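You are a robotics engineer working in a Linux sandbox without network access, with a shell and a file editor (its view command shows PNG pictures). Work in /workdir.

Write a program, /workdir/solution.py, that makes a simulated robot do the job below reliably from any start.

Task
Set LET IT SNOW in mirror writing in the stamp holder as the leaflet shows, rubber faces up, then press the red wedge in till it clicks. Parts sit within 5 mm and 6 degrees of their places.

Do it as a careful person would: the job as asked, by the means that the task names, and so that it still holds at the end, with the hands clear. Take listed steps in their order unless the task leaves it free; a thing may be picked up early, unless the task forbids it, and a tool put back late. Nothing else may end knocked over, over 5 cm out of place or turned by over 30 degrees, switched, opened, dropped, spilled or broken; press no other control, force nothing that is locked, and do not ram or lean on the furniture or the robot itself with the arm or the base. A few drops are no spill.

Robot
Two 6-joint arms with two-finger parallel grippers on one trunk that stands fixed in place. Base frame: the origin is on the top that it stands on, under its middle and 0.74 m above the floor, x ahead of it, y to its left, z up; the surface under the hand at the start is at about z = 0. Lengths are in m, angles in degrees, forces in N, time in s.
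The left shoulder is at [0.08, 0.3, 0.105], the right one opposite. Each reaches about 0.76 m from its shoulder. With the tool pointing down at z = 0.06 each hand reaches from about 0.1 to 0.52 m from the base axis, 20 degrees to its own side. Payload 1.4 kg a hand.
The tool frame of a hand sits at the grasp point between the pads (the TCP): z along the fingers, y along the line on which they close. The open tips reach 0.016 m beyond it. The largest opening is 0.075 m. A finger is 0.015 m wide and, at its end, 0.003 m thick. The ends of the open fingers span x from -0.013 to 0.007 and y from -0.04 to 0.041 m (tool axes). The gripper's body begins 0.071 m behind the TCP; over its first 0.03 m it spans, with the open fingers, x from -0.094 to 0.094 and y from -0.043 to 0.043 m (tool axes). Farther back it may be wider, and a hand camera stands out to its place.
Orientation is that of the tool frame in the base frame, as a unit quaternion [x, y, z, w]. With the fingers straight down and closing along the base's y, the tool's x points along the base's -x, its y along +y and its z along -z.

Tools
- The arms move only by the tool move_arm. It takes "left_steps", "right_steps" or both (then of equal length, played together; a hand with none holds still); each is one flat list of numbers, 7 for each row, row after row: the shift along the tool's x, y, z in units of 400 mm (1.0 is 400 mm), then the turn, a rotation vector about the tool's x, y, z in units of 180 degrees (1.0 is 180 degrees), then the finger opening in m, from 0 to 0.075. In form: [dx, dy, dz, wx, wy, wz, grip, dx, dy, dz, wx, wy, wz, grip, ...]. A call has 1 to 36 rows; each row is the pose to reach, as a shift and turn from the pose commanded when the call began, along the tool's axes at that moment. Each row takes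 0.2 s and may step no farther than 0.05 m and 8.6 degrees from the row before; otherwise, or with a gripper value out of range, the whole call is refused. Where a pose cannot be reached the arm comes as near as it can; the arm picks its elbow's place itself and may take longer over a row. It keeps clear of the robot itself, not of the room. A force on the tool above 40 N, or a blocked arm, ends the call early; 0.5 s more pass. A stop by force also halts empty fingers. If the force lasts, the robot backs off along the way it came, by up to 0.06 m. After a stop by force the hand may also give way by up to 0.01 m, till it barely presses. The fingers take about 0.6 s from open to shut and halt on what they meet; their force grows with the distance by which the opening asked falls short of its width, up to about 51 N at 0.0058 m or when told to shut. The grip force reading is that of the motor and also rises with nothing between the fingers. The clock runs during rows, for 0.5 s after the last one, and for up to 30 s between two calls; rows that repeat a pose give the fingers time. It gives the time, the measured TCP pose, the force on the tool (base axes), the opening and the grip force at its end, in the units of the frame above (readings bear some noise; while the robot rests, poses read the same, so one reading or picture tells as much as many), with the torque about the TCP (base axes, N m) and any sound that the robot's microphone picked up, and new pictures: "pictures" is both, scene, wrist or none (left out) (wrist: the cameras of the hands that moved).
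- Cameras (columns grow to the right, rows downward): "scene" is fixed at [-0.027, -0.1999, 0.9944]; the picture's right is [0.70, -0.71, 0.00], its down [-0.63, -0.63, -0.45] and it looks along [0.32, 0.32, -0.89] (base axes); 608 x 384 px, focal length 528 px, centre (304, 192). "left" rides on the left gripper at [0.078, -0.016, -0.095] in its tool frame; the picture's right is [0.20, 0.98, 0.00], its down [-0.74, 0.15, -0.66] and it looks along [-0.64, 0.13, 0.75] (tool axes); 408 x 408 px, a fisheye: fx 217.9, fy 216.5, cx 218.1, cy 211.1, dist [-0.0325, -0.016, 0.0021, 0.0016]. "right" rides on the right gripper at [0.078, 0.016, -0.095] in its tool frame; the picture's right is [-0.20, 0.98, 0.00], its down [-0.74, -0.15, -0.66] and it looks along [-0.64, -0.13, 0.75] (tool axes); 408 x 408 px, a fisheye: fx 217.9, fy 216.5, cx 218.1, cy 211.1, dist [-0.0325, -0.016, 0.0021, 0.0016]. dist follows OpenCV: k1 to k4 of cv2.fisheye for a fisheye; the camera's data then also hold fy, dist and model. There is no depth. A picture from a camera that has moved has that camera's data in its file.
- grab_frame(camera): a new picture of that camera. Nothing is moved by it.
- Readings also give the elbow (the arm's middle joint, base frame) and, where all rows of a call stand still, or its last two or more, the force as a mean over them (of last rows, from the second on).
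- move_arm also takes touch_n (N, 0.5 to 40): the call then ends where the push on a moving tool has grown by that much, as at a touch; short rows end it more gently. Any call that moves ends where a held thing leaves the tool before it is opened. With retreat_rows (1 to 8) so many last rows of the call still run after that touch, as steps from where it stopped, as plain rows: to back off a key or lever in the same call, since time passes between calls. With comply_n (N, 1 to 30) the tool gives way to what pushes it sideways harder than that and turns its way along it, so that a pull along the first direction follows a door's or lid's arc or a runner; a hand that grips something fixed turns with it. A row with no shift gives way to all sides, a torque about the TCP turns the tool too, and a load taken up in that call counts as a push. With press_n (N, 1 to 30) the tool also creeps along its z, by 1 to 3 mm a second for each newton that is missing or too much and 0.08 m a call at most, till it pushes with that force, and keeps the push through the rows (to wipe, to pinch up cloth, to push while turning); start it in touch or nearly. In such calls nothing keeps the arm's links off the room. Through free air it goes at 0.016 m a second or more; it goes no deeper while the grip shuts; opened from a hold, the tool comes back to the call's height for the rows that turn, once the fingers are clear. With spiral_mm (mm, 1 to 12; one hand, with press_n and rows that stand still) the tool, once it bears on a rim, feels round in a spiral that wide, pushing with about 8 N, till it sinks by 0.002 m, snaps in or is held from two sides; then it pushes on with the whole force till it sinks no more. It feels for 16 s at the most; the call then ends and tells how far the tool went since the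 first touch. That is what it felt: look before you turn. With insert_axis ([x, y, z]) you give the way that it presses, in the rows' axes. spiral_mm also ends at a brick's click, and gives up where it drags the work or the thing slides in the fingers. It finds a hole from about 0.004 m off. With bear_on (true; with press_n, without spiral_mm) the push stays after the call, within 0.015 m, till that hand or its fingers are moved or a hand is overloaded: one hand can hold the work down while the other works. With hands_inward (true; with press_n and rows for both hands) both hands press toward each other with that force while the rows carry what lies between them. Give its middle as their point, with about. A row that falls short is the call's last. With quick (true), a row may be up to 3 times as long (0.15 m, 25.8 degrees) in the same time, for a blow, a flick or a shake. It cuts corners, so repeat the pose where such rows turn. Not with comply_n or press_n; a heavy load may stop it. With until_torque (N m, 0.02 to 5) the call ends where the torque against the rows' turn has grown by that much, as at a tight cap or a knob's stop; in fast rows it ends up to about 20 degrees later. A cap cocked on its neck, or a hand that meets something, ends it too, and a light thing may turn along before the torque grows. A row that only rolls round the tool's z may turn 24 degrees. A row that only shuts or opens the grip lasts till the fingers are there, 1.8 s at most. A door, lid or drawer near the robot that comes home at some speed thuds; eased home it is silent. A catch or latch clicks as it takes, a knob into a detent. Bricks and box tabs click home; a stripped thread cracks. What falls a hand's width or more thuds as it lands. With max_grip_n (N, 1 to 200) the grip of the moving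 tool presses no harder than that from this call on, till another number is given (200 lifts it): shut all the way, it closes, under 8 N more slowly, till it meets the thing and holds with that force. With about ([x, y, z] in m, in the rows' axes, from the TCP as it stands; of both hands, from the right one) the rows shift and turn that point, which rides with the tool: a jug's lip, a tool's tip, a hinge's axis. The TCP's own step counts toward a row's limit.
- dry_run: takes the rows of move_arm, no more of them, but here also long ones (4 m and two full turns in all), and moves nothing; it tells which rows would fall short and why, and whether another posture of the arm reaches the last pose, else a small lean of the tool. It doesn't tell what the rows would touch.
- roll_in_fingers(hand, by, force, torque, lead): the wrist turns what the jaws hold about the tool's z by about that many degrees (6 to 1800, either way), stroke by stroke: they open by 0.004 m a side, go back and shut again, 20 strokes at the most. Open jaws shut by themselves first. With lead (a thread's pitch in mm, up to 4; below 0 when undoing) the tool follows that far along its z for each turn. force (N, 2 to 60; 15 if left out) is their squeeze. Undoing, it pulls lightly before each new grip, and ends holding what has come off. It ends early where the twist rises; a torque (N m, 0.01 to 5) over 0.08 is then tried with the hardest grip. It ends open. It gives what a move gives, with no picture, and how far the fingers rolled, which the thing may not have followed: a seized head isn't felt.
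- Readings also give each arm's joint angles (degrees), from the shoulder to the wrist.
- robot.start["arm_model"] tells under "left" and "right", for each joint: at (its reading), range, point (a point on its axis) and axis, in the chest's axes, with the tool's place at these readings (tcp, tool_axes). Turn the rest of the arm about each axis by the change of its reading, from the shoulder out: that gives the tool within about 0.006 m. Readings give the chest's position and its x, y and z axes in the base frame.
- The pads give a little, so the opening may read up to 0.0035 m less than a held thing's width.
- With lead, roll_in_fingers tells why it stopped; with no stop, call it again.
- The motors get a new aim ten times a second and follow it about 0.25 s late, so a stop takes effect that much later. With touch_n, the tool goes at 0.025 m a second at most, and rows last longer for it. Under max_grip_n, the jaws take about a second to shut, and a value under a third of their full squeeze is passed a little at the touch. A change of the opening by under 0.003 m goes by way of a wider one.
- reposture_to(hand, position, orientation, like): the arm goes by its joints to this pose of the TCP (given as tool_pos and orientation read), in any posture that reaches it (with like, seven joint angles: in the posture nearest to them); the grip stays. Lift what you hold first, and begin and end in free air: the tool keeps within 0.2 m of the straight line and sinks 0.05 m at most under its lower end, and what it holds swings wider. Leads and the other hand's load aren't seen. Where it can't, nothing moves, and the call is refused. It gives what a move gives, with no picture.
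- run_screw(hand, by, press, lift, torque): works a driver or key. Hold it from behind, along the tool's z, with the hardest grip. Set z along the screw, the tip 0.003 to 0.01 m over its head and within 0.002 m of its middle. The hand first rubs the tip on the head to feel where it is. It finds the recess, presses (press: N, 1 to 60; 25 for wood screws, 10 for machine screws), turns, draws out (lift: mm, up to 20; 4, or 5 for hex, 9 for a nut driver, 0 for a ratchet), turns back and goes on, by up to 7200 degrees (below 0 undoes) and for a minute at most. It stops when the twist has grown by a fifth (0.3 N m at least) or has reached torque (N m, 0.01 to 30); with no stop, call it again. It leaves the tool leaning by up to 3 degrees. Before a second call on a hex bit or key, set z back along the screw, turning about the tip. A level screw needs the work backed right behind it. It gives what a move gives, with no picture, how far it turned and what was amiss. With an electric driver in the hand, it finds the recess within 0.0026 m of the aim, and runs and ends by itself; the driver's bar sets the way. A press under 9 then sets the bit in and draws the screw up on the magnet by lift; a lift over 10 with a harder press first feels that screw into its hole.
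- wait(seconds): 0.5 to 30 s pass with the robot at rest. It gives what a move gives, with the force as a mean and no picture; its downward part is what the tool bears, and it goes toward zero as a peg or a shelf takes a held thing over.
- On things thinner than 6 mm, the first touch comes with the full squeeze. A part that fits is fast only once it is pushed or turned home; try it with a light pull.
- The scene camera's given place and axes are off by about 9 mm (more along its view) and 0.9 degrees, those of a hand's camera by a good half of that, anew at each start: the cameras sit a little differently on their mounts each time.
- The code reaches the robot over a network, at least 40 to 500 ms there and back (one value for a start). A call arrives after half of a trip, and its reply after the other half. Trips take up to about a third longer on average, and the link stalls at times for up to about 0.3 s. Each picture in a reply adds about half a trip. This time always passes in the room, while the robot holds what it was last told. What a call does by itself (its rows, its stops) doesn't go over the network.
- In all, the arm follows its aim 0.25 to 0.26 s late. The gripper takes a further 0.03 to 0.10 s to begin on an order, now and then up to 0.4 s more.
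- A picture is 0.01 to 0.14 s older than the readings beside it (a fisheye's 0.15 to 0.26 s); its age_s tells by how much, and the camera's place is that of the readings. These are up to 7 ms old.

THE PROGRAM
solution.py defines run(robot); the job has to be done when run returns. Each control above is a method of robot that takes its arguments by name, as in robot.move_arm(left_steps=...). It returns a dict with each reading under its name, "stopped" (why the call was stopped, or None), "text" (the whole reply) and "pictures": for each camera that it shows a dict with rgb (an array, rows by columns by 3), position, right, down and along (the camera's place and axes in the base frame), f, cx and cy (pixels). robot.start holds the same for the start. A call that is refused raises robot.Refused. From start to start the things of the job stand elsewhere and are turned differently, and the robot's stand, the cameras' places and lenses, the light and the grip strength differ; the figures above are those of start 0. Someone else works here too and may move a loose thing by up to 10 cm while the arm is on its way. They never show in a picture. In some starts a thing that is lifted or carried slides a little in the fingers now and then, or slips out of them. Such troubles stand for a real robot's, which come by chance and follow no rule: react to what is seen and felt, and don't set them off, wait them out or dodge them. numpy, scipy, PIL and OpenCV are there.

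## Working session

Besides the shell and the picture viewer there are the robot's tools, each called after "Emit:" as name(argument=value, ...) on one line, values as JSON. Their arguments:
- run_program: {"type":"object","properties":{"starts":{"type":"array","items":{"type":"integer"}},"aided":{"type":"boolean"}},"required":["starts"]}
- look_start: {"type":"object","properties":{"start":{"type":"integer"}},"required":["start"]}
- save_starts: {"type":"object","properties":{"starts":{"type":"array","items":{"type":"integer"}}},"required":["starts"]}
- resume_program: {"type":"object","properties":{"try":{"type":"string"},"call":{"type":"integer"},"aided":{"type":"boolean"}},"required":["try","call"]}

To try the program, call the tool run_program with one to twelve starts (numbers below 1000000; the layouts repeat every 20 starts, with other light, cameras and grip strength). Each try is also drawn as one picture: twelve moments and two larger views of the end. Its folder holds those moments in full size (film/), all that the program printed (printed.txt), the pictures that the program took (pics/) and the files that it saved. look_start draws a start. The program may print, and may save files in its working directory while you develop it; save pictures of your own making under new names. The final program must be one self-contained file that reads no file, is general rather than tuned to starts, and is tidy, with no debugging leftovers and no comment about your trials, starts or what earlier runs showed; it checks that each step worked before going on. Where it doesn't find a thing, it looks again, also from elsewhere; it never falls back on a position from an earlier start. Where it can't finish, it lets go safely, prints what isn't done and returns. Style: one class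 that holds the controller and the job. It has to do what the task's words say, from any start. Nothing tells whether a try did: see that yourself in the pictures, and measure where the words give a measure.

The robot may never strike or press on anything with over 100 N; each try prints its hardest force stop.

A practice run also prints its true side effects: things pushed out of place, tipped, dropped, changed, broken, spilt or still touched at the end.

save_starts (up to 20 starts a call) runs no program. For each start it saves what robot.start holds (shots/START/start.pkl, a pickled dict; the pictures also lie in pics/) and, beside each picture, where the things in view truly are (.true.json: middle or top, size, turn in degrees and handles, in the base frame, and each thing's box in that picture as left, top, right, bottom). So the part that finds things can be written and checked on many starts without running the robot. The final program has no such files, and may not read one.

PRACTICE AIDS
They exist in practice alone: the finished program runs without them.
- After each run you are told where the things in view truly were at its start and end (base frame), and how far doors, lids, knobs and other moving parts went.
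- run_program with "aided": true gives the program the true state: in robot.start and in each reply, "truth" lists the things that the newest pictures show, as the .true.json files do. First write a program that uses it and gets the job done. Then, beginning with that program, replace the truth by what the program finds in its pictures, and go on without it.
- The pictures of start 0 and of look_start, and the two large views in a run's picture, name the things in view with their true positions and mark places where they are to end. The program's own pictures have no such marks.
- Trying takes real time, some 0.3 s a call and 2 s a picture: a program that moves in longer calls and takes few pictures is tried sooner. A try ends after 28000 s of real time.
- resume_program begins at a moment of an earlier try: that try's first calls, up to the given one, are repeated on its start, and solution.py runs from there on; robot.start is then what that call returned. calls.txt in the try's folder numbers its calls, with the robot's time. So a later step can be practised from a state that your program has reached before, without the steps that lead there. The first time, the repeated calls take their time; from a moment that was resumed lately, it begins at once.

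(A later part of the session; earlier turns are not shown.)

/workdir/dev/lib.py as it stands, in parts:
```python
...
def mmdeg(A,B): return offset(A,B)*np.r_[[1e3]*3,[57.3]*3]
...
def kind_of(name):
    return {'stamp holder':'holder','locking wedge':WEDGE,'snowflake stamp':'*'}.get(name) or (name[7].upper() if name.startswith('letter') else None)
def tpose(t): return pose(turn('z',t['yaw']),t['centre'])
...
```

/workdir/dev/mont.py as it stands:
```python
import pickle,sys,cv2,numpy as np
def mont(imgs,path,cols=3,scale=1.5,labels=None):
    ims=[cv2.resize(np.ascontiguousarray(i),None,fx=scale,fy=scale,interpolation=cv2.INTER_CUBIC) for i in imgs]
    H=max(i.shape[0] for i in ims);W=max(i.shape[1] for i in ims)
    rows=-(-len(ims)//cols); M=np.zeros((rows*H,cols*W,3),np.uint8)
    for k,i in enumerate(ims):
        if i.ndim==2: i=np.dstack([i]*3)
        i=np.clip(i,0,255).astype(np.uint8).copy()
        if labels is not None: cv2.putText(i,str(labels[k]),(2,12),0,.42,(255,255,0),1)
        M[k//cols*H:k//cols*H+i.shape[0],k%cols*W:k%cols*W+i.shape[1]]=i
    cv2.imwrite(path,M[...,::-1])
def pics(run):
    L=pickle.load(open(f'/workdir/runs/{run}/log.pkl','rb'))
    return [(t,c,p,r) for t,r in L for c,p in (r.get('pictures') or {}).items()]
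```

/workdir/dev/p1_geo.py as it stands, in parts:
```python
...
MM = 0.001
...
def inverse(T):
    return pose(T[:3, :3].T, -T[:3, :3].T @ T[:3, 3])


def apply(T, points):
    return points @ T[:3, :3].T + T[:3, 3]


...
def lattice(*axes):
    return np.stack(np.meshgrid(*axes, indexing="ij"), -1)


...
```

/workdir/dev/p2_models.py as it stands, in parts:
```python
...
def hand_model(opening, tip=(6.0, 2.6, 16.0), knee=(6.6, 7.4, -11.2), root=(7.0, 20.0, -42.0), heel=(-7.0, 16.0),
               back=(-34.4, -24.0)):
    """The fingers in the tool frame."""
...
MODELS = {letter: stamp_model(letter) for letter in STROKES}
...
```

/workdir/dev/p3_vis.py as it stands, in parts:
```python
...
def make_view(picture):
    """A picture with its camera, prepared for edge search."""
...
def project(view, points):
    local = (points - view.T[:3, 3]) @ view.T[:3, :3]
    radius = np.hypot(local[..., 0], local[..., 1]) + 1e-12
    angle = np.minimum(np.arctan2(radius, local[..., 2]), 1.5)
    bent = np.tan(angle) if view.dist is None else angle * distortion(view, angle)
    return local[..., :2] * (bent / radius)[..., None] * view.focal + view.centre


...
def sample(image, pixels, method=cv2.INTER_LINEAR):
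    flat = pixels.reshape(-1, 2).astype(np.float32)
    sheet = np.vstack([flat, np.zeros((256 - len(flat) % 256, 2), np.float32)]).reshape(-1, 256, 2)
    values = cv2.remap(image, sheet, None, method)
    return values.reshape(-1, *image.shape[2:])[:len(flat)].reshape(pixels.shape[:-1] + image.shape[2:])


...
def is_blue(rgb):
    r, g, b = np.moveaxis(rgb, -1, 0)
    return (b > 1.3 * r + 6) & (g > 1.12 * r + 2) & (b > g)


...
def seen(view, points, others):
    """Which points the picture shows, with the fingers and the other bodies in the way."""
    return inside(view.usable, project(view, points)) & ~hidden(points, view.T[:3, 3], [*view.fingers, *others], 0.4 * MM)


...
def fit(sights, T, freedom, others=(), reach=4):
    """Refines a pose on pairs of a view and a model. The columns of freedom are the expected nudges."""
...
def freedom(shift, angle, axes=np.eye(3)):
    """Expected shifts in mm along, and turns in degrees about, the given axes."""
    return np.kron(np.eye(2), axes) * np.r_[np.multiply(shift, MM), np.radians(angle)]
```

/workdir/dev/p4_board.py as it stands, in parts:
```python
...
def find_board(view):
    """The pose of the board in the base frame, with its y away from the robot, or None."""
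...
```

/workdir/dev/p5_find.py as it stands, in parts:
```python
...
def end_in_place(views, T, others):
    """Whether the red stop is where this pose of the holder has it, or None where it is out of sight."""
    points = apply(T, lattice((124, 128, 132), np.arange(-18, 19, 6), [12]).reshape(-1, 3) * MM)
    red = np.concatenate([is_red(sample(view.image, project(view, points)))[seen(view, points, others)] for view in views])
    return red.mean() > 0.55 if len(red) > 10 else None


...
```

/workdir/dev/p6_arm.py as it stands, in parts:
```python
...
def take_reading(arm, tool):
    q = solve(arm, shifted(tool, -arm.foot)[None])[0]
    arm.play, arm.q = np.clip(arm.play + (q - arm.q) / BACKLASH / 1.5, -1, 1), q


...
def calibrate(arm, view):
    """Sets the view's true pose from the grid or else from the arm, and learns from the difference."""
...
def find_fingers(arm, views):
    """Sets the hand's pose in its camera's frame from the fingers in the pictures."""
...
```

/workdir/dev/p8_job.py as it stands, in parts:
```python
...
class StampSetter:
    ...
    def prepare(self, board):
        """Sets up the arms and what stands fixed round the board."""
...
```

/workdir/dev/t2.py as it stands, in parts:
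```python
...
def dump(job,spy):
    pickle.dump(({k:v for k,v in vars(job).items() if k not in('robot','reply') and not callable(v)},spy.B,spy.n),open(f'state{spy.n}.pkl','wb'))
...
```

Emit:
run_program(starts=[5100,5221,5343,5464,5587,5608,5729,5852,5974,6016])

```text
start 5100: the program ran to its end; ended at 1219 s after 501 calls; force stops 0; side effects: none; picture: runs/038_start5100/film.png
truly, at the start (base frame, m): stamp holder middle [0.161, 0.08, 0.019], turned 105.0 degrees; letter w stamp middle [0.402, 0.404, 0.024], turned 139.0 degrees; letter o stamp middle [0.243, 0.35, 0.024], turned 114.0 degrees; letter n stamp middle [0.453, -0.127, 0.024], turned 84.0 degrees; letter s stamp middle [0.428, 0.187, 0.024], turned 48.0 degrees; snowflake stamp middle [0.433, 0.136, 0.024], turned 119.0 degrees; letter t stamp middle [0.365, -0.109, 0.024], turned -121.0 degrees; letter i stamp middle [0.461, -0.065, 0.024], turned -53.0 degrees; snowflake stamp middle [0.338, 0.392, 0.024], turned -103.0 degrees; letter t stamp middle [0.3, -0.001, 0.024], turned -124.0 degrees; letter e stamp middle [0.274, 0.068, 0.024], turned 100.0 degrees; letter l stamp middle [0.291, 0.286, 0.024], turned -57.0 degrees; locking wedge middle [0.331, 0.065, 0.025], turned 146.0 degrees; letter h stamp middle [0.407, 0.352, 0.024], turned -89.0 degrees; letter a stamp middle [0.341, 0.14, 0.024], turned -89.0 degrees; blue project board middle [0.316, 0.14, 0.009], turned -89.0 degrees
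truly, at the end (base frame, m): stamp holder middle [0.16, 0.08, 0.019], turned 105.0 degrees; letter w stamp middle [0.186, -0.026, 0.038], turned 105.0 degrees; letter o stamp middle [0.181, -0.007, 0.037], turned 105.0 degrees; letter n stamp middle [0.176, 0.013, 0.037], turned 105.0 degrees; letter s stamp middle [0.171, 0.032, 0.036], turned -75.0 degrees; snowflake stamp middle [0.166, 0.051, 0.035], turned 105.0 degrees; letter t stamp middle [0.146, 0.129, 0.032], turned 105.0 degrees; letter i stamp middle [0.156, 0.09, 0.034], turned -75.0 degrees; snowflake stamp middle [0.151, 0.109, 0.033], turned 105.0 degrees; letter t stamp middle [0.161, 0.071, 0.035], turned 105.0 degrees; letter e stamp middle [0.141, 0.148, 0.032], turned 105.0 degrees; letter l stamp middle [0.136, 0.168, 0.031], turned 104.0 degrees; locking wedge middle [0.131, 0.188, 0.031], turned 104.0 degrees; letter h stamp middle [0.407, 0.351, 0.024], turned -89.0 degrees; letter a stamp middle [0.341, 0.14, 0.024], turned -89.0 degrees; blue project board middle [0.316, 0.14, 0.009], turned -89.0 degrees
Done: the line is set and the wedge has clicked.

start 5221: the program ran to its end; ended at 1071 s after 376 calls; force stops 0; side effects: none; picture: runs/038_start5221/film.png
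truly, at the start (base frame, m): stamp holder middle [0.305, 0.078, 0.021], turned -89.0 degrees; letter w stamp middle [0.364, -0.046, 0.024], turned 118.0 degrees; letter o stamp middle [0.202, -0.05, 0.015], turned -80.0 degrees; letter n stamp middle [0.466, -0.197, 0.024], turned 58.0 degrees; letter s stamp middle [0.348, -0.109, 0.024], turned -143.0 degrees; snowflake stamp middle [0.457, 0.155, 0.024], turned 54.0 degrees; letter t stamp middle [0.244, -0.088, 0.024], turned 114.0 degrees; letter i stamp middle [0.239, 0.076, 0.024], turned -162.0 degrees; snowflake stamp middle [0.493, 0.057, 0.024], turned -99.0 degrees; letter t stamp middle [0.443, 0.198, 0.024], turned 175.0 degrees; letter e stamp middle [0.188, -0.015, 0.01], turned 38.0 degrees; letter l stamp middle [0.256, -0.144, 0.024], turned 173.0 degrees; locking wedge middle [0.443, 0.062, 0.025], turned 101.0 degrees; letter h stamp middle [0.459, 0.29, 0.024], turned -89.0 degrees; letter a stamp middle [0.39, 0.079, 0.024], turned -89.0 degrees; blue project board middle [0.365, 0.079, 0.009], turned -89.0 degrees
truly, at the end (base frame, m): stamp holder middle [0.306, 0.078, 0.021], turned -89.0 degrees; letter w stamp middle [0.305, 0.188, 0.036], turned -89.0 degrees; letter o stamp middle [0.305, 0.168, 0.036], turned -89.0 degrees; letter n stamp middle [0.305, 0.148, 0.036], turned 91.0 degrees; letter s stamp middle [0.305, 0.128, 0.036], turned -89.0 degrees; snowflake stamp middle [0.305, 0.108, 0.036], turned -89.0 degrees; letter t stamp middle [0.306, 0.028, 0.036], turned -89.0 degrees; letter i stamp middle [0.306, 0.068, 0.036], turned 91.0 degrees; snowflake stamp middle [0.305, 0.048, 0.036], turned 91.0 degrees; letter t stamp middle [0.306, 0.088, 0.036], turned -89.0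 degrees; letter e stamp middle [0.306, 0.008, 0.036], turned -89.0 degrees; letter l stamp middle [0.307, -0.011, 0.036], turned -89.0 degrees; locking wedge middle [0.307, -0.033, 0.037], turned 89.0 degrees; letter h stamp middle [0.459, 0.29, 0.024], turned -89.0 degrees; blue project board middle [0.366, 0.079, 0.009], turned -89.0 degrees; letter a stamp middle [0.391, 0.079, 0.024], turned -89.0 degrees
Done: the line is set and the wedge has clicked.

start 5343: the program ran to its end; ended at 1195 s after 459 calls; force stops 0; side effects: none; picture: runs/038_start5343/film.png
truly, at the start (base frame, m): stamp holder middle [0.281, 0.086, 0.021], turned -100.0 degrees; letter w stamp middle [0.381, 0.026, 0.024], turned 127.0 degrees; letter o stamp middle [0.36, -0.084, 0.024], turned 126.0 degrees; letter n stamp middle [0.493, 0.105, 0.024], turned -139.0 degrees; letter s stamp middle [0.246, -0.195, 0.024], turned 172.0 degrees; snowflake stamp middle [0.361, 0.297, 0.024], turned -117.0 degrees; letter t stamp middle [0.48, -0.142, 0.024], turned -103.0 degrees; letter i stamp middle [0.388, 0.197, 0.024], turned 20.0 degrees; snowflake stamp middle [0.372, 0.372, 0.024], turned 44.0 degrees; letter t stamp middle [0.368, -0.159, 0.024], turned 95.0 degrees; letter e stamp middle [0.421, -0.072, 0.024], turned -71.0 degrees; letter l stamp middle [0.339, -0.271, 0.01], turned -116.0 degrees; locking wedge middle [0.263, -0.115, 0.025], turned 146.0 degrees; letter h stamp middle [0.465, 0.28, 0.024], turned -90.0 degrees; letter a stamp middle [0.395, 0.07, 0.024], turned -90.0 degrees; blue project board middle [0.37, 0.07, 0.009], turned -90.0 degrees
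truly, at the end (base frame, m): stamp holder middle [0.281, 0.086, 0.021], turned -100.0 degrees; letter w stamp middle [0.301, 0.194, 0.036], turned -100.0 degrees; letter o stamp middle [0.297, 0.175, 0.036], turned 80.0 degrees; letter n stamp middle [0.294, 0.155, 0.036], turned -100.0 degrees; letter s stamp middle [0.29, 0.135, 0.036], turned -100.0 degrees; snowflake stamp middle [0.287, 0.115, 0.036], turned 80.0 degrees; letter t stamp middle [0.282, 0.096, 0.036], turned -100.0 degrees; letter i stamp middle [0.279, 0.076, 0.036], turned -100.0 degrees; snowflake stamp middle [0.276, 0.057, 0.036], turned 80.0 degrees; letter t stamp middle [0.272, 0.037, 0.036], turned -100.0 degrees; letter e stamp middle [0.268, 0.017, 0.036], turned -100.0 degrees; letter l stamp middle [0.265, -0.003, 0.036], turned -100.0 degrees; locking wedge middle [0.261, -0.024, 0.037], turned 81.0 degrees; letter h stamp middle [0.465, 0.28, 0.024], turned -90.0 degrees; blue project board middle [0.37, 0.07, 0.009], turned -90.0 degrees; letter a stamp middle [0.395, 0.07, 0.024], turned -90.0 degrees
Done: the line is set and the wedge has clicked.

start 5464: the program ran to its end; ended at 870 s after 374 calls; force stops 0; side effects: none; picture: runs/038_start5464/film.png
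truly, at the start (base frame, m): stamp holder middle [0.312, 0.165, 0.021], turned -99.0 degrees; letter w stamp middle [0.283, -0.028, 0.024], turned -155.0 degrees; letter o stamp middle [0.426, 0.204, 0.024], turned -13.0 degrees; letter n stamp middle [0.258, -0.077, 0.024], turned -64.0 degrees; letter s stamp middle [0.304, -0.178, 0.024], turned -39.0 degrees; snowflake stamp middle [0.481, 0.127, 0.024], turned -174.0 degrees; letter t stamp middle [0.393, -0.19, 0.024], turned 174.0 degrees; letter i stamp middle [0.423, 0.251, 0.024], turned -176.0 degrees; snowflake stamp middle [0.498, 0.169, 0.024], turned 178.0 degrees; letter t stamp middle [0.42, -0.239, 0.024], turned -21.0 degrees; letter e stamp middle [0.186, 0.097, 0.012], turned 94.0 degrees; letter l stamp middle [0.489, 0.052, 0.024], turned -179.0 degrees; locking wedge middle [0.478, -0.075, 0.025], turned -128.0 degrees; letter h stamp middle [0.465, 0.28, 0.024], turned -90.0 degrees; letter a stamp middle [0.395, 0.07, 0.024], turned -90.0 degrees; blue project board middle [0.37, 0.07, 0.009], turned -90.0 degrees
truly, at the end (base frame, m): stamp holder middle [0.312, 0.165, 0.021], turned -99.0 degrees; letter w stamp middle [0.33, 0.274, 0.036], turned -99.0 degrees; letter o stamp middle [0.327, 0.254, 0.036], turned -99.0 degrees; letter n stamp middle [0.324, 0.234, 0.036], turned -99.0 degrees; letter s stamp middle [0.32, 0.214, 0.036], turned 81.0 degrees; snowflake stamp middle [0.317, 0.195, 0.036], turned 81.0 degrees; letter t stamp middle [0.314, 0.175, 0.036], turned -99.0 degrees; letter i stamp middle [0.311, 0.155, 0.036], turned 81.0 degrees; snowflake stamp middle [0.308, 0.135, 0.036], turned 81.0 degrees; letter t stamp middle [0.304, 0.116, 0.036], turned -99.0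 degrees; letter e stamp middle [0.301, 0.096, 0.036], turned -99.0 degrees; letter l stamp middle [0.297, 0.076, 0.036], turned -99.0 degrees; locking wedge middle [0.294, 0.055, 0.037], turned -100.0 degrees; letter h stamp middle [0.465, 0.28, 0.024], turned -90.0 degrees; blue project board middle [0.37, 0.07, 0.009], turned -90.0 degrees; letter a stamp middle [0.395, 0.07, 0.024], turned -90.0 degrees
Done: the line is set and the wedge has clicked.

start 5587: the program ran to its end; ended at 879 s after 415 calls; force stops 0; side effects: none; picture: runs/038_start5587/film.png
truly, at the start (base frame, m): stamp holder middle [0.256, 0.3, 0.021], turned -71.0 degrees; letter w stamp middle [0.414, 0.205, 0.024], turned 83.0 degrees; letter o stamp middle [0.194, 0.068, 0.01], turned -71.0 degrees; letter n stamp middle [0.488, 0.278, 0.024], turned 130.0 degrees; letter s stamp middle [0.489, -0.111, 0.024], turned -76.0 degrees; snowflake stamp middle [0.493, 0.138, 0.024], turned 100.0 degrees; letter t stamp middle [0.373, -0.099, 0.024], turned 160.0 degrees; letter i stamp middle [0.312, -0.007, 0.024], turned 63.0 degrees; snowflake stamp middle [0.419, 0.118, 0.024], turned 56.0 degrees; letter t stamp middle [0.366, 0.1, 0.024], turned 19.0 degrees; letter e stamp middle [0.465, 0.424, 0.024], turned 149.0 degrees; letter l stamp middle [0.262, -0.014, 0.024], turned -99.0 degrees; locking wedge middle [0.207, -0.159, 0.016], turned -21.0 degrees; letter h stamp middle [0.465, 0.38, 0.024], turned -90.0 degrees; letter a stamp middle [0.395, 0.17, 0.024], turned -90.0 degrees; blue project board middle [0.37, 0.17, 0.009], turned -90.0 degrees
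truly, at the end (base frame, m): stamp holder middle [0.256, 0.3, 0.021], turned -71.0 degrees; letter w stamp middle [0.221, 0.404, 0.036], turned -71.0 degrees; letter o stamp middle [0.228, 0.385, 0.036], turned -71.0 degrees; letter n stamp middle [0.234, 0.366, 0.036], turned 109.0 degrees; letter s stamp middle [0.24, 0.348, 0.036], turned -71.0 degrees; snowflake stamp middle [0.266, 0.272, 0.036], turned 109.0 degrees; letter t stamp middle [0.272, 0.253, 0.036], turned -71.0 degrees; letter i stamp middle [0.259, 0.291, 0.036], turned 109.0 degrees; snowflake stamp middle [0.247, 0.329, 0.036], turned 109.0 degrees; letter t stamp middle [0.253, 0.31, 0.036], turned -71.0 degrees; letter e stamp middle [0.279, 0.234, 0.036], turned -71.0 degrees; letter l stamp middle [0.284, 0.215, 0.036], turned -72.0 degrees; locking wedge middle [0.292, 0.194, 0.037], turned 108.0 degrees; letter h stamp middle [0.465, 0.38, 0.024], turned -90.0 degrees; blue project board middle [0.37, 0.17, 0.009], turned -90.0 degrees; letter a stamp middle [0.395, 0.17, 0.024], turned -90.0 degrees
Done: the line is set and the wedge has clicked.

start 5608: the program ran to its end; ended at 1566 s after 507 calls; force stops 0; side effects: none; picture: runs/038_start5608/film.png
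truly, at the start (base frame, m): stamp holder middle [0.247, 0.143, 0.021], turned 77.0 degrees; letter w stamp middle [0.48, 0.016, 0.024], turned -178.0 degrees; letter o stamp middle [0.456, 0.187, 0.024], turned -72.0 degrees; letter n stamp middle [0.41, -0.111, 0.024], turned -158.0 degrees; letter s stamp middle [0.19, -0.06, 0.01], turned 110.0 degrees; snowflake stamp middle [0.435, 0.101, 0.024], turned 83.0 degrees; letter t stamp middle [0.542, -0.229, 0.015], turned 146.0 degrees; letter i stamp middle [0.413, 0.147, 0.024], turned 39.0 degrees; snowflake stamp middle [0.354, 0.252, 0.024], turned -107.0 degrees; letter t stamp middle [0.338, -0.038, 0.024], turned -152.0 degrees; letter e stamp middle [0.426, 0.352, 0.024], turned 113.0 degrees; letter l stamp middle [0.297, -0.217, 0.024], turned 8.0 degrees; locking wedge middle [0.497, -0.067, 0.025], turned 57.0 degrees; letter h stamp middle [0.465, 0.28, 0.024], turned -90.0 degrees; letter a stamp middle [0.395, 0.07, 0.024], turned -90.0 degrees; blue project board middle [0.37, 0.07, 0.009], turned -90.0 degrees
truly, at the end (base frame, m): stamp holder middle [0.247, 0.143, 0.021], turned 77.0 degrees; letter w stamp middle [0.222, 0.036, 0.036], turned 77.0 degrees; letter o stamp middle [0.227, 0.055, 0.036], turned -103.0 degrees; letter n stamp middle [0.232, 0.075, 0.036], turned -103.0 degrees; letter s stamp middle [0.236, 0.094, 0.036], turned 77.0 degrees; snowflake stamp middle [0.253, 0.172, 0.036], turned -103.0 degrees; letter t stamp middle [0.258, 0.192, 0.036], turned 77.0 degrees; letter i stamp middle [0.249, 0.153, 0.036], turned 77.0 degrees; snowflake stamp middle [0.24, 0.114, 0.036], turned 77.0 degrees; letter t stamp middle [0.245, 0.133, 0.036], turned 77.0 degrees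; letter e stamp middle [0.262, 0.211, 0.036], turned 77.0 degrees; letter l stamp middle [0.266, 0.231, 0.036], turned 77.0 degrees; locking wedge middle [0.272, 0.252, 0.037], turned 77.0 degrees; letter h stamp middle [0.465, 0.28, 0.024], turned -90.0 degrees; blue project board middle [0.37, 0.07, 0.009], turned -90.0 degrees; letter a stamp middle [0.395, 0.07, 0.024], turned -90.0 degrees
Done: the line is set and the wedge has clicked.

start 5729: the program ran to its end; ended at 1157 s after 507 calls; force stops 0; side effects: none; picture: runs/038_start5729/film.png
truly, at the start (base frame, m): stamp holder middle [0.251, 0.146, 0.019], turned -9.0 degrees; letter w stamp middle [0.471, 0.069, 0.024], turned 30.0 degrees; letter o stamp middle [0.348, -0.136, 0.024], turned -6.0 degrees; letter n stamp middle [0.435, -0.258, 0.015], turned 47.0 degrees; letter s stamp middle [0.236, -0.143, 0.024], turned 70.0 degrees; snowflake stamp middle [0.297, 0.232, 0.024], turned -88.0 degrees; letter t stamp middle [0.358, -0.075, 0.024], turned 10.0 degrees; letter i stamp middle [0.465, 0.178, 0.024], turned -133.0 degrees; snowflake stamp middle [0.304, 0.284, 0.024], turned 175.0 degrees; letter t stamp middle [0.414, -0.127, 0.024], turned -122.0 degrees; letter e stamp middle [0.292, -0.099, 0.024], turned -79.0 degrees; letter l stamp middle [0.227, 0.063, 0.024], turned -133.0 degrees; locking wedge middle [0.464, -0.13, 0.025], turned -78.0 degrees; letter h stamp middle [0.465, 0.28, 0.024], turned -90.0 degrees; letter a stamp middle [0.395, 0.07, 0.024], turned -90.0 degrees; blue project board middle [0.37, 0.07, 0.009], turned -90.0 degrees
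truly, at the end (base frame, m): stamp holder middle [0.25, 0.146, 0.019], turned -9.0 degrees; letter w stamp middle [0.142, 0.163, 0.033], turned -9.0 degrees; letter o stamp middle [0.161, 0.16, 0.033], turned -9.0 degrees; letter n stamp middle [0.181, 0.157, 0.033], turned -9.0 degrees; letter s stamp middle [0.201, 0.154, 0.034], turned 171.0 degrees; snowflake stamp middle [0.221, 0.151, 0.034], turned -9.0 degrees; letter t stamp middle [0.24, 0.147, 0.034], turned -9.0 degrees; letter i stamp middle [0.26, 0.144, 0.035], turned 171.0 degrees; snowflake stamp middle [0.28, 0.141, 0.035], turned 171.0 degrees; letter t stamp middle [0.3, 0.138, 0.035], turned -9.0 degrees; letter e stamp middle [0.319, 0.135, 0.035], turned -9.0 degrees; letter l stamp middle [0.339, 0.132, 0.036], turned -9.0 degrees; locking wedge middle [0.36, 0.128, 0.037], turned 172.0 degrees; letter h stamp middle [0.465, 0.28, 0.024], turned -90.0 degrees; blue project board middle [0.37, 0.07, 0.009], turned -90.0 degrees; letter a stamp middle [0.395, 0.07, 0.024], turned -90.0 degrees
Done: the line is set and the wedge has clicked.

start 5852: the program ran to its end; ended at 849 s after 363 calls; force stops 0; side effects: none; picture: runs/038_start5852/film.png
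truly, at the start (base frame, m): stamp holder middle [0.26, 0.17, 0.021], turned -90.0 degrees; letter w stamp middle [0.429, 0.276, 0.024], turned -84.0 degrees; letter o stamp middle [0.273, 0.414, 0.024], turned 77.0 degrees; letter n stamp middle [0.44, 0.18, 0.024], turned -126.0 degrees; letter s stamp middle [0.437, -0.068, 0.024], turned 172.0 degrees; snowflake stamp middle [0.386, 0.343, 0.024], turned 117.0 degrees; letter t stamp middle [0.362, -0.107, 0.024], turned 17.0 degrees; letter i stamp middle [0.182, 0.138, 0.024], turned 149.0 degrees; snowflake stamp middle [0.379, 0.029, 0.024], turned -147.0 degrees; letter t stamp middle [0.194, 0.196, 0.024], turned -154.0 degrees; letter e stamp middle [0.359, -0.02, 0.024], turned 22.0 degrees; letter l stamp middle [0.267, 0.368, 0.024], turned -39.0 degrees; locking wedge middle [0.133, -0.05, 0.008], turned 14.0 degrees; letter h stamp middle [0.415, 0.38, 0.024], turned -90.0 degrees; letter a stamp middle [0.345, 0.17, 0.024], turned -90.0 degrees; blue project board middle [0.32, 0.17, 0.009], turned -90.0 degrees
truly, at the end (base frame, m): stamp holder middle [0.26, 0.17, 0.021], turned -90.0 degrees; letter w stamp middle [0.26, 0.28, 0.036], turned -90.0 degrees; letter o stamp middle [0.26, 0.26, 0.036], turned -90.0 degrees; letter n stamp middle [0.26, 0.24, 0.036], turned 90.0 degrees; letter s stamp middle [0.26, 0.22, 0.036], turned 90.0 degrees; snowflake stamp middle [0.26, 0.2, 0.036], turned 90.0 degrees; letter t stamp middle [0.26, 0.12, 0.036], turned -90.0 degrees; letter i stamp middle [0.26, 0.16, 0.036], turned 90.0 degrees; snowflake stamp middle [0.26, 0.14, 0.036], turned 90.0 degrees; letter t stamp middle [0.26, 0.18, 0.036], turned -90.0 degrees; letter e stamp middle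 [0.26, 0.1, 0.036], turned -90.0 degrees; letter l stamp middle [0.26, 0.08, 0.036], turned -90.0 degrees; locking wedge middle [0.26, 0.058, 0.037], turned -92.0 degrees; letter h stamp middle [0.415, 0.38, 0.024], turned -90.0 degrees; blue project board middle [0.32, 0.17, 0.009], turned -90.0 degrees; letter a stamp middle [0.345, 0.17, 0.024], turned -90.0 degrees
Done: the line is set and the wedge has clicked.

start 5974: the program ran to its end; ended at 759 s after 349 calls; force stops 0; side effects: none; picture: runs/038_start5974/film.png
truly, at the start (base frame, m): stamp holder middle [0.31, 0.22, 0.021], turned -90.0 degrees; letter w stamp middle [0.431, 0.083, 0.024], turned -69.0 degrees; letter o stamp middle [0.336, 0.407, 0.024], turned 62.0 degrees; letter n stamp middle [0.247, 0.152, 0.024], turned 89.0 degrees; letter s stamp middle [0.466, -0.066, 0.024], turned 144.0 degrees; snowflake stamp middle [0.465, 0.223, 0.024], turned -8.0 degrees; letter t stamp middle [0.344, -0.08, 0.024], turned -46.0 degrees; letter i stamp middle [0.264, 0.045, 0.024], turned -146.0 degrees; snowflake stamp middle [0.393, 0.506, 0.024], turned -91.0 degrees; letter t stamp middle [0.509, 0.043, 0.024], turned -155.0 degrees; letter e stamp middle [0.256, 0.341, 0.024], turned 10.0 degrees; letter l stamp middle [0.24, 0.193, 0.024], turned -166.0 degrees; locking wedge middle [0.255, 0.252, 0.025], turned 8.0 degrees; letter a stamp middle [0.395, 0.22, 0.024], turned -90.0 degrees; blue project board middle [0.37, 0.22, 0.009], turned -90.0 degrees; letter h stamp middle [0.465, 0.43, 0.024], turned -90.0 degrees
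truly, at the end (base frame, m): stamp holder middle [0.31, 0.22, 0.021], turned -90.0 degrees; letter w stamp middle [0.31, 0.33, 0.036], turned -90.0 degrees; letter o stamp middle [0.31, 0.31, 0.036], turned -90.0 degrees; letter n stamp middle [0.31, 0.29, 0.036], turned 90.0 degrees; letter s stamp middle [0.31, 0.27, 0.036], turned 90.0 degrees; snowflake stamp middle [0.31, 0.25, 0.036], turned -90.0 degrees; letter t stamp middle [0.31, 0.17, 0.036], turned -90.0 degrees; letter i stamp middle [0.31, 0.21, 0.036], turned -90.0 degrees; snowflake stamp middle [0.31, 0.19, 0.036], turned 90.0 degrees; letter t stamp middle [0.31, 0.23, 0.036], turned -90.0 degrees; letter e stamp middle [0.31, 0.15, 0.036], turned -90.0 degrees; letter l stamp middle [0.31, 0.13, 0.036], turned -90.0 degrees; locking wedge middle [0.31, 0.108, 0.037], turned -90.0 degrees; letter h stamp middle [0.465, 0.43, 0.024], turned -90.0 degrees; blue project board middle [0.37, 0.22, 0.009], turned -90.0 degrees; letter a stamp middle [0.395, 0.22, 0.024], turned -90.0 degrees
Done: the line is set and the wedge has clicked.

start 6016: the program ran to its end; ended at 909 s after 375 calls; force stops 0; side effects: none; picture: runs/038_start6016/film.png
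truly, at the start (base frame, m): stamp holder middle [0.198, 0.124, 0.02], turned 59.0 degrees; letter w stamp middle [0.293, -0.092, 0.024], turned 157.0 degrees; letter o stamp middle [0.403, 0.389, 0.024], turned -127.0 degrees; letter n stamp middle [0.385, -0.078, 0.024], turned 96.0 degrees; letter s stamp middle [0.557, -0.123, 0.015], turned -101.0 degrees; snowflake stamp middle [0.388, 0.077, 0.024], turned 46.0 degrees; letter t stamp middle [0.404, 0.012, 0.024], turned 20.0 degrees; letter i stamp middle [0.45, -0.167, 0.024], turned 124.0 degrees; snowflake stamp middle [0.312, 0.287, 0.024], turned -86.0 degrees; letter t stamp middle [0.344, -0.143, 0.024], turned -173.0 degrees; letter e stamp middle [0.416, 0.174, 0.024], turned 18.0 degrees; letter l stamp middle [0.461, -0.077, 0.024], turned 180.0 degrees; locking wedge middle [0.291, -0.141, 0.025], turned 7.0 degrees; letter h stamp middle [0.408, 0.324, 0.024], turned -89.0 degrees; letter a stamp middle [0.341, 0.113, 0.024], turned -89.0 degrees; blue project board middle [0.316, 0.112, 0.009], turned -89.0 degrees
truly, at the end (base frame, m): stamp holder middle [0.197, 0.124, 0.02], turned 59.0 degrees; letter w stamp middle [0.14, 0.03, 0.033], turned 59.0 degrees; letter o stamp middle [0.15, 0.047, 0.034], turned 59.0 degrees; letter n stamp middle [0.161, 0.064, 0.034], turned 59.0 degrees; letter s stamp middle [0.171, 0.081, 0.034], turned 59.0 degrees; snowflake stamp middle [0.181, 0.098, 0.034], turned 59.0 degrees; letter t stamp middle [0.191, 0.116, 0.035], turned 59.0 degrees; letter i stamp middle [0.202, 0.133, 0.035], turned -121.0 degrees; snowflake stamp middle [0.212, 0.15, 0.035], turned 59.0 degrees; letter t stamp middle [0.222, 0.167, 0.036], turned 59.0 degrees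; letter e stamp middle [0.233, 0.184, 0.036], turned 59.0 degrees; letter l stamp middle [0.244, 0.201, 0.036], turned 59.0 degrees; locking wedge middle [0.255, 0.22, 0.038], turned -121.0 degrees; letter h stamp middle [0.408, 0.323, 0.024], turned -89.0 degrees; letter a stamp middle [0.341, 0.113, 0.024], turned -89.0 degrees; blue project board middle [0.316, 0.112, 0.009], turned -89.0 degrees
Done: the line is set and the wedge has clicked.
```

```bash
cd /workdir/runs; ls 038_start5608 | head; ls 038_start5608/pics | head -5; sed -n '1,3p;30,33p' 038_start5608/calls.txt | cut -c1-260; for d in 038_*; do echo $d $(grep -ci "snap\|click" $d/calls.txt) $(grep -ci "thud" $d/calls.txt) $(grep -ci "stop\|left the\|slip" $d/calls.txt); done
```

```text
calls.txt
film
film.png
pics
printed.txt
solution.py
000_left.json
000_left.png
000_right.json
000_right.png
000_scene.json
1 2.5 s move_arm
2 6.8 s move_arm
3 8.1 s move_arm
30 145.0 s move_arm
31 146.2 s move_arm
32 156.1 s move_arm
33 157.3 s move_arm
038_start5100 0 0 0
038_start5221 0 0 0
038_start5343 0 0 0
038_start5464 0 0 0
038_start5587 0 0 0
038_start5608 0 0 0
038_start5729 0 0 0
038_start5852 0 0 0
038_start5974 0 0 0
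038_start6016 0 0 0
```

View /workdir/runs/038_start5608/film.png

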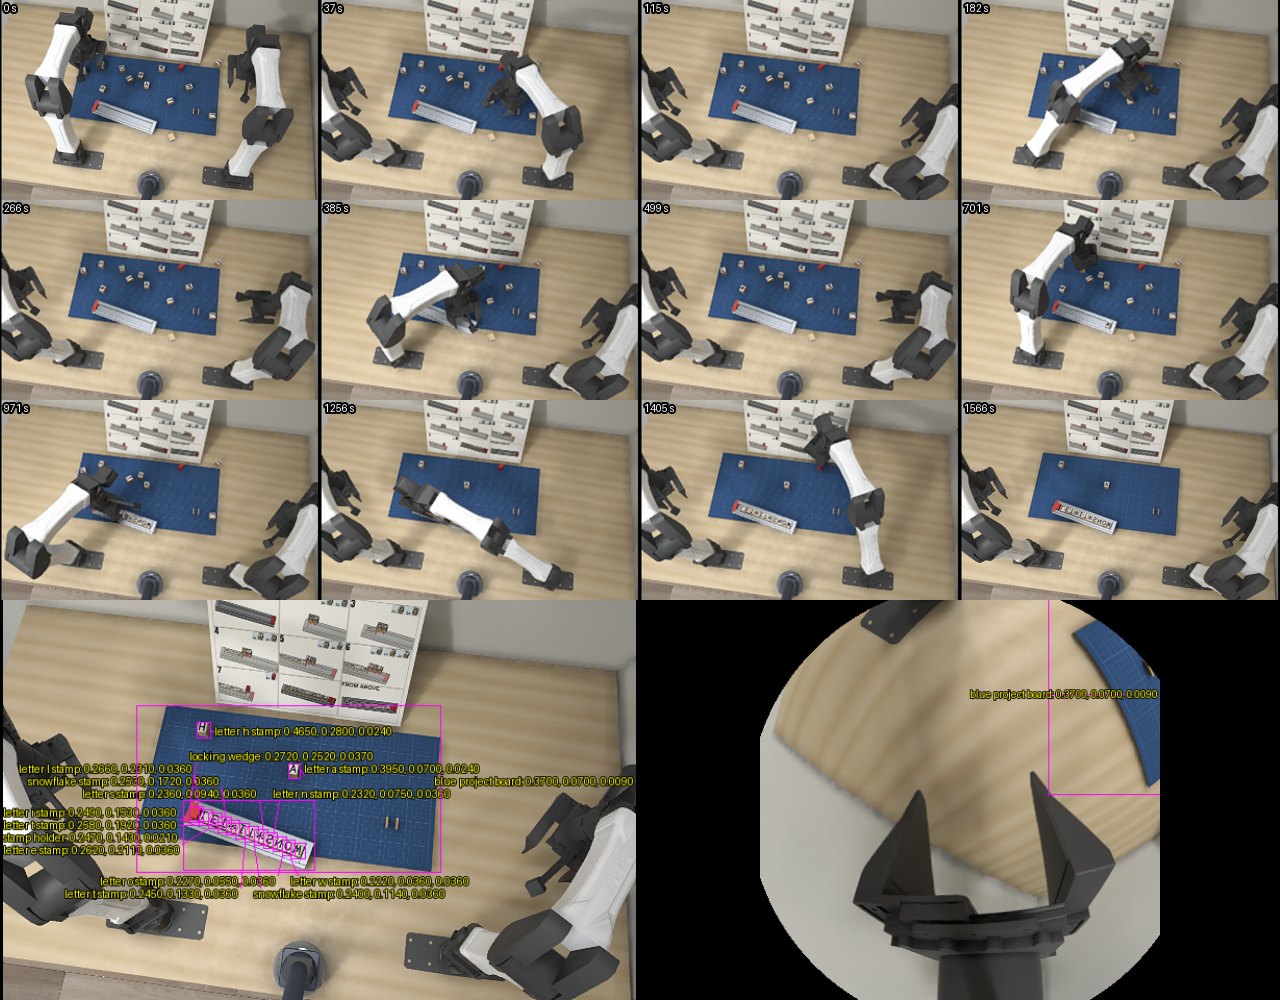

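```bash
cd /workdir/runs; ls 038_start5608/pics/*.png | wc -l; python3 - <<'E'
import glob,cv2,numpy as np,re,json
fs=sorted(glob.glob('038_start5608/pics/*_left.png')+glob.glob('038_start5608/pics/*_right.png'))
t={l.split()[0]:l.split()[1] for l in open('038_start5608/calls.txt')}
ims=[]
for f in fs[10:58]:
    im=cv2.resize(cv2.imread(f),(170,170),interpolation=cv2.INTER_AREA); n=f.split('/')[-1][:-4]
    cv2.putText(im,n[:5],(2,12),0,.45,(0,255,255),1); ims.append(im)
cv2.imwrite('/tmp/o.png',np.vstack([np.hstack(ims[i:i+8]) for i in range(0,48,8)]))
print(open(fs[12][:-3]+'json').read()[:400])
E
```

```text
138
{"position": [0.3375, -0.0085, 0.2232], "right": [0.8289, 0.5568, -0.0552], "down": [0.5433, -0.7773, 0.3171], "along": [0.1337, -0.2929, -0.9468], "f": 217.9, "cx": 218.1, "cy": 211.1, "fy": 216.5, "dist": [-0.0325, -0.016, 0.0021, 0.0016], "model": "fisheye", "age_s": 0.229}
```

View /tmp/o.png

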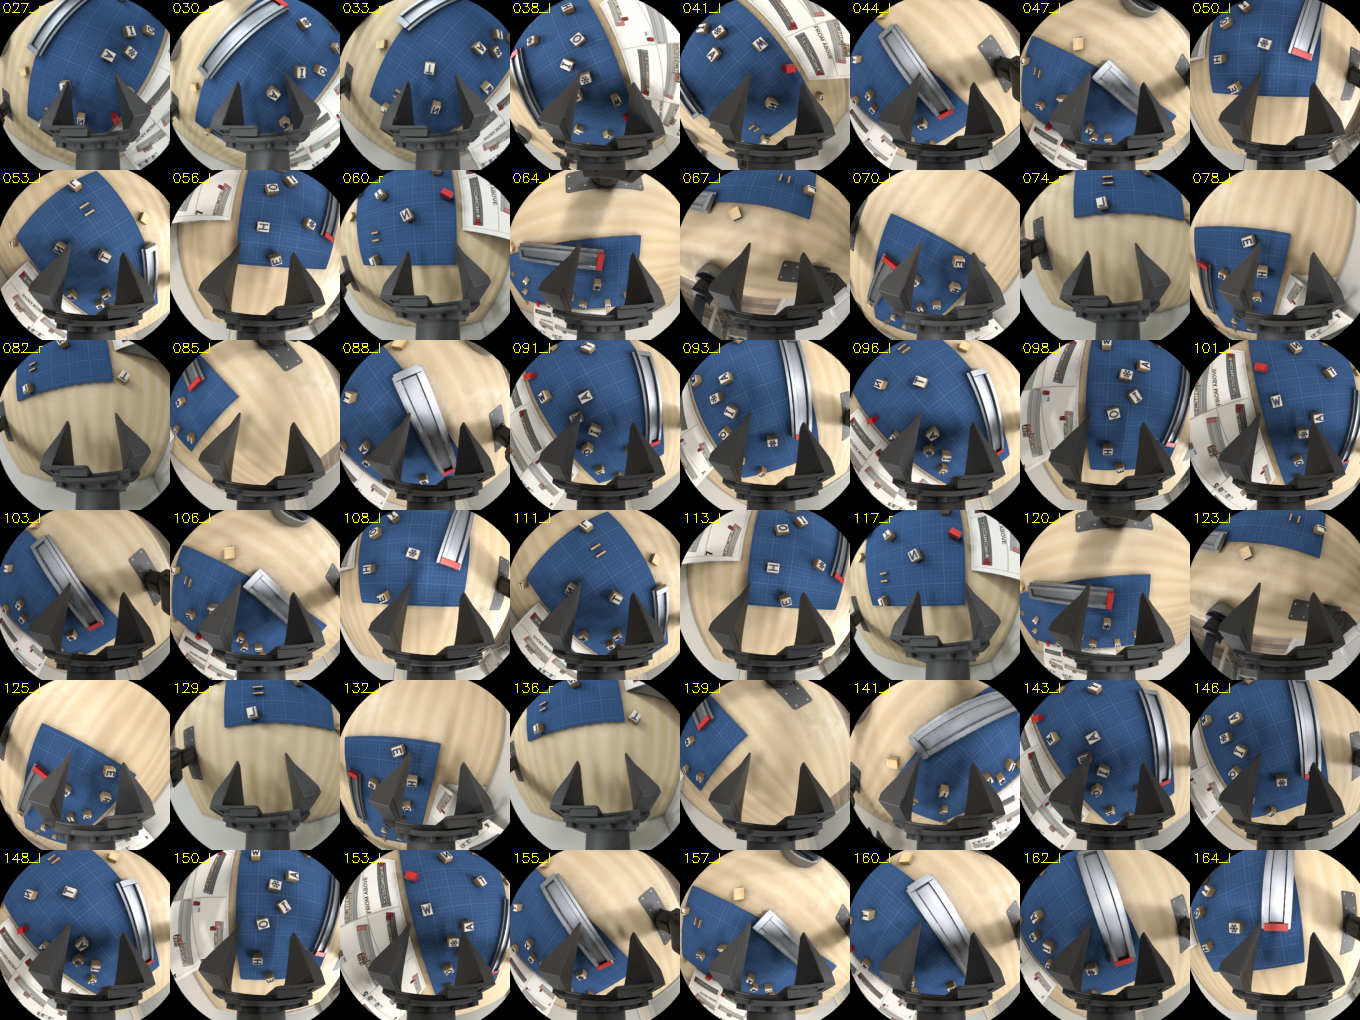

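Emit:
save_starts(starts=[5608])

```text
shots/5608: start.pkl, pics/000_scene.true.json, pics/000_right.true.json, pics/000_left.true.json
```

```bash
cd /workdir/dev; sed -n '/^def odd_spots/,/^def find_block/p;/^def end_in_place/,$p' p5_find.py; sed -n 4,21p p3_vis.py; sed -n 61,75p p3_vis.py
```

```text
def odd_spots(views, others, red):
    """Places where the pictures show something red, or else something that is not the bare board or table."""
    bins = np.arange(-0.46, 0.46, 2 * MM)
    evidence = np.zeros((len(bins) - 1,) * 2, np.float32)
    for view in map(without_rim, views):
        directions = rays(view, view.pixels[::2, ::2])
        colour, tensor = view.image[::2, ::2], view.tensor[::2, ::2]
        below = on_plane(view.T, directions, 0.005)
        if red:
            odd = is_red(colour)
        else:
            sharp = tensor[..., 0] + tensor[..., 2] > 0.04 ** 2
            odd = (sharp | (beyond_board(below) < -3 * MM)) & ~is_blue(colour) & ~is_red(colour) & (colour.mean(2) > 50)
        odd &= (view.usable[::2, ::2] > 0) & (directions @ view.T[2, :3] < -0.5) & (beyond_board(below) < 0.12)
        directions = directions[odd][~hidden(below[odd], view.T[:3, 3], [*view.fingers, *others], 2.5 * MM)]
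        points = on_plane(view.T, directions, 0.024 if red else 0.018)
        area = (2 * np.linalg.norm(points - view.T[:3, 3], axis=1) / view.focal[0] / MM) ** 2
        tally = np.histogram2d(points[:, 0], points[:, 1], (bins, bins), weights=area / 4)[0]
        evidence += np.minimum(cv2.GaussianBlur(tally.astype(np.float32), (0, 0), 4), 0.5)
    return [np.array([bins[i] + MM, bins[j] + MM, 0.02]) for i, j in summits(evidence, 13, 0.06)]


def best_views(views, point, others, count):
    useful = [view for view in views if seen(view, point + np.outer((0, 0.008), UP), others).all()]
    return sorted(useful, key=lambda view: np.linalg.norm(view.T[:3, 3] - point))[:count]


def find_block(views, kind, spot, others, holder):
def end_in_place(views, T, others):
    """Whether the red stop is where this pose of the holder has it, or None where it is out of sight."""
    points = apply(T, lattice((124, 128, 132), np.arange(-18, 19, 6), [12]).reshape(-1, 3) * MM)
    red = np.concatenate([is_red(sample(view.image, project(view, points)))[seen(view, points, others)] for view in views])
    return red.mean() > 0.55 if len(red) > 10 else None


def find_holder(views, spot, others):
    """The pose of the holder, if its red stop is at the spot, or None."""
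    shape, spot = MODELS["holder"], np.r_[spot[:2], 0.021]
    strip = lattice(np.arange(-240, -10, 8), np.arange(-30, 31, 1.5), [6]).reshape(-1, 3) * MM
    yaws, lengthwise = np.arange(0, 360, 3), []
    for yaw in yaws:
        R = turn("z", yaw)
        points, votes = spot + strip @ R.T, []
        for view in best_views(views, spot - 0.09 * R[:, 0], others, 2):
            pixels, normals = edge_pixels(view, points, R[:, 0])
            along_it, across_it = [np.tanh(edge_strength(view, pixels, n) / 0.1)
                                   for n in (normals, normals[:, ::-1] * (1, -1))]
            votes.append(np.mean((along_it - across_it) * inside(view.usable, pixels) * ~is_blue(sample(view.image, pixels))))
        lengthwise.append(max(votes, default=0))
    yaw = yaws[np.argmax(lengthwise)]
    way = turn("z", yaw)[:, 0]
    views = list({id(view): view for d in (0.0, 0.13, 0.25)
                  for view in best_views(views, spot - d * way, others, 2)}.values())
    if not views:
        return None
    shifts = lattice(np.arange(-12, 13, 3), np.arange(-10, 11, 2), (-8, -4, 0)).reshape(-1, 3) * MM
    trials = []
    for swing, roll in itertools.product(np.arange(-4.5, 5, 1.5), (-6, 0, 6)):
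        T = pose(turn("ZX", (yaw + swing, roll)), spot) @ pose(None, (-0.128, 0, 0))
        score = sum(edge_score(view, shape, T, shifts @ T[:3, :3].T, others)[0] for view in views)
        trials.append((score.max(), T @ pose(None, shifts[score.argmax()])))
    sights = [(view, shape) for view in views]
    trials = [fit(sights, T, freedom((5, 5, 4), (4, 4, 3)), others) for _, T in sorted(trials, key=lambda t: -t[0])[:5]]
    found = max(trials, key=merit)
    return levelled(found.T) if found.edges > 0.35 and end_in_place(views, found.T, others) else None


def levelled(T):
    """The holder's pose, laid flat on the board if it is all but that."""
    corners = apply(T, mirrored([0.135, 0.029, 0]))
    flat = pose(turn("z", heading(T[:, 0])), (*T[:2, 3], BOARD_TOP + 0.012))
    return flat if np.abs(corners[:, 2] - flat[2, 3]).max() < 1.7 * MM else T

def make_view(picture):
    """A picture with its camera, prepared for edge search."""
    image = cv2.GaussianBlur(picture["rgb"].astype(np.float32), (0, 0), 0.7)
    gx, gy = cv2.Sobel(image, -1, 1, 0) / 8, cv2.Sobel(image, -1, 0, 1) / 8
    level = cv2.GaussianBlur(image.mean(2), (0, 0), 4) + 40
    tensor = np.dstack([(gx * gx).sum(2), (gx * gy).sum(2), (gy * gy).sum(2)]) / level[..., None] ** 2
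    tensor[cv2.erode(is_blue(image).astype(np.uint8), np.ones((5, 5))) > 0] = 0
    axes = Rotation.from_matrix(np.array([picture["right"], picture["down"], picture["along"]]).T)
    view = Record(rgb=picture["rgb"], image=image, tensor=tensor, T=pose(axes.as_matrix(), picture["position"]),
                  focal=np.array([picture["f"], picture.get("fy", picture["f"])]),
                  centre=np.array([picture["cx"], picture["cy"]]), dist=picture.get("dist"), fingers=[])
    view.pixels = lattice(*map(np.arange, image.shape[:2]))[..., ::-1].astype(float)
    flat = (view.pixels - view.centre) / view.focal
    in_lens = (np.linalg.norm(flat, axis=2) < 0.99) & (flat[..., 1] < 0.4)
    view.usable = cv2.erode((in_lens | (view.dist is None)).astype(np.uint8), None, borderValue=0)
    return view


def is_blue(rgb):
    r, g, b = np.moveaxis(rgb, -1, 0)
    return (b > 1.3 * r + 6) & (g > 1.12 * r + 2) & (b > g)


def is_red(rgb):
    r, g, b = np.moveaxis(rgb, -1, 0)
    return (r > 1.3 * g + 8) & (g - b < 0.35 * (r - g))


def is_wood(rgb, warmth=1.17):
    r, g, b = np.moveaxis(rgb, -1, 0)
    return (r > warmth * b + 3) & (g > 1.08 * b + 1) & (r < 1.55 * g)
```

```bash
cd /workdir/dev; cat > replay.py <<'E'
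from lib import *
import json
def load_pic(f):
    d=json.load(open(f[:-3]+'json')); d['rgb']=cv2.imread(f)[...,::-1].copy(); return d
def replay(run,start,n):
    S=pickle.load(open(f'/workdir/shots/{start}/start.pkl','rb'))
    job=StampSetter(Record(start=S)); board=find_board(make_view(S['pictures']['scene'])); job.prepare(board)
    fs=sorted(f for f in glob.glob(f'/workdir/runs/{run}/pics/*.png') if not f.split('/')[-1].startswith('000'))[:n]
    V=[]
    for i,f in enumerate(fs):
        arm=job.arms['right' in f.split('/')[-1]]; v=make_view(load_pic(f))
        take_reading(arm,v.T@inverse(arm.mount)); calibrate(arm,v)
        v.number,v.width,v.side,v.name=i+1,0.036 if i in(1,5) else 0.075,arm.side,f.split('/')[-1][:5]; V.append(v)
        if i in(3,7):
            find_fingers(arm,V[-4:])
            for u in V[-4:]: u.fingers=[(s,u.T@arm.hand) for s in hand_model(u.width).solids]
        v.fingers=[(s,v.T@arm.hand) for s in hand_model(v.width).solids]
    tr=json.load(open(f'/workdir/shots/{start}/pics/000_scene.true.json')); tr=tr if isinstance(tr,list) else [x for x in tr.values() if isinstance(x,list)][0]
    b=[t for t in tr if 'board' in t['name']][0]; B=tpose(b); B[2,3]=0
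    return job,V,[(kind_of(t['name']),inverse(B)@tpose(t)) for t in tr if kind_of(t['name'])]
E
cat > j1.py <<'E'
from replay import *
job,V,tr=replay('038_start5608',5608,58)
pickle.dump(([Record(**{k:x for k,x in vars(v).items() if k not in('image','tensor','pixels','usable')}) for v in V],tr,job.fixtures),open('r5608.pkl','wb'))
H=[T for k,T in tr if k=='holder'][0]; print(''.join(str(int(v.located)) for v in V))
for v in V:
    pts=apply(H,lattice(np.arange(-120,110,10),(-18,0,18),[11.8]).reshape(-1,3)*MM); k=seen(v,pts,[])
    if k.mean()>.8:
        c=sample(v.image,project(v,pts[k])); f=fit([(v,MODELS['holder'])],H,freedom((2,2,.5),(.5,.5,1)))
        print(v.number,v.name,'blue',is_blue(c).mean().round(2),np.median(c,0).round(),f'edges {f.edges:.2f} n{f.count}',mmdeg(f.T,H).round(1),end_in_place([v],H,[]))
E
python3 j1.py
```

```text
1111111111111111111111111111111111111111111111111111111111
4 012_l blue 0.0 [203. 207. 212.] edges 0.69 n340 [-0.1  0.   0.3 -0.4  0.3  0.2] True
10 030_r blue 0.0 [182. 192. 201.] edges 0.68 n384 [ 0.2  0.4  0.3 -0.6  0.2  0.3] None
12 038_l blue 0.0 [121. 124. 123.] edges 0.54 n247 [ 0.1  0.5  0.  -0.   0.1  0.2] None
14 044_l blue 0.0 [149. 152. 155.] edges 0.57 n387 [-0.1 -0.   0.   0.1  0.2  0.3] True
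20 064_l blue 0.0 [116. 117. 119.] edges 0.62 n314 [-0.5  0.3  0.3  0.4  0.2  0.5] True
27 088_l blue 0.0 [116. 118. 118.] edges 0.64 n277 [0.  0.1 0.3 0.1 0.5 0.3] None
28 091_l blue 0.0 [165. 169. 176.] edges 0.63 n327 [-0.1  0.1  0.3 -0.4  0.3  0.2] True
29 093_l blue 0.0 [189. 192. 198.] edges 0.71 n354 [-0.4  0.1  0.4 -0.9  0.4  0.2] None
30 096_l blue 0.0 [174. 179. 185.] edges 0.63 n308 [-0.   0.2  0.2 -0.5  0.3  0.2] True
33 103_l blue 0.0 [128. 130. 132.] edges 0.57 n388 [-0.1  0.1 -0.1 -0.   0.2  0.3] True
39 120_l blue 0.0 [113. 115. 117.] edges 0.64 n319 [-0.6  0.4  0.2  0.4  0.1  0.5] True
46 141_l blue 0.0 [157. 160. 163.] edges 0.51 n288 [-0.   0.1 -0.2 -0.3  0.2  0.4] None
47 143_l blue 0.0 [160. 163. 165.] edges 0.65 n329 [-0.   0.1  0.3 -0.4  0.3  0.2] True
48 146_l blue 0.0 [164. 168. 173.] edges 0.69 n356 [-0.4  0.2  0.3 -0.8  0.4  0.3] None
49 148_l blue 0.0 [172. 176. 182.] edges 0.65 n303 [ 0.1  0.3  0.2 -0.4  0.3  0.2] True
52 155_l blue 0.0 [148. 150. 153.] edges 0.56 n386 [-0.2  0.  -0.1 -0.   0.1  0.3] True
55 162_l blue 0.0 [171. 175. 180.] edges 0.68 n334 [ 0.1 -0.1  0.4 -0.5  0.3  0.3] True
```

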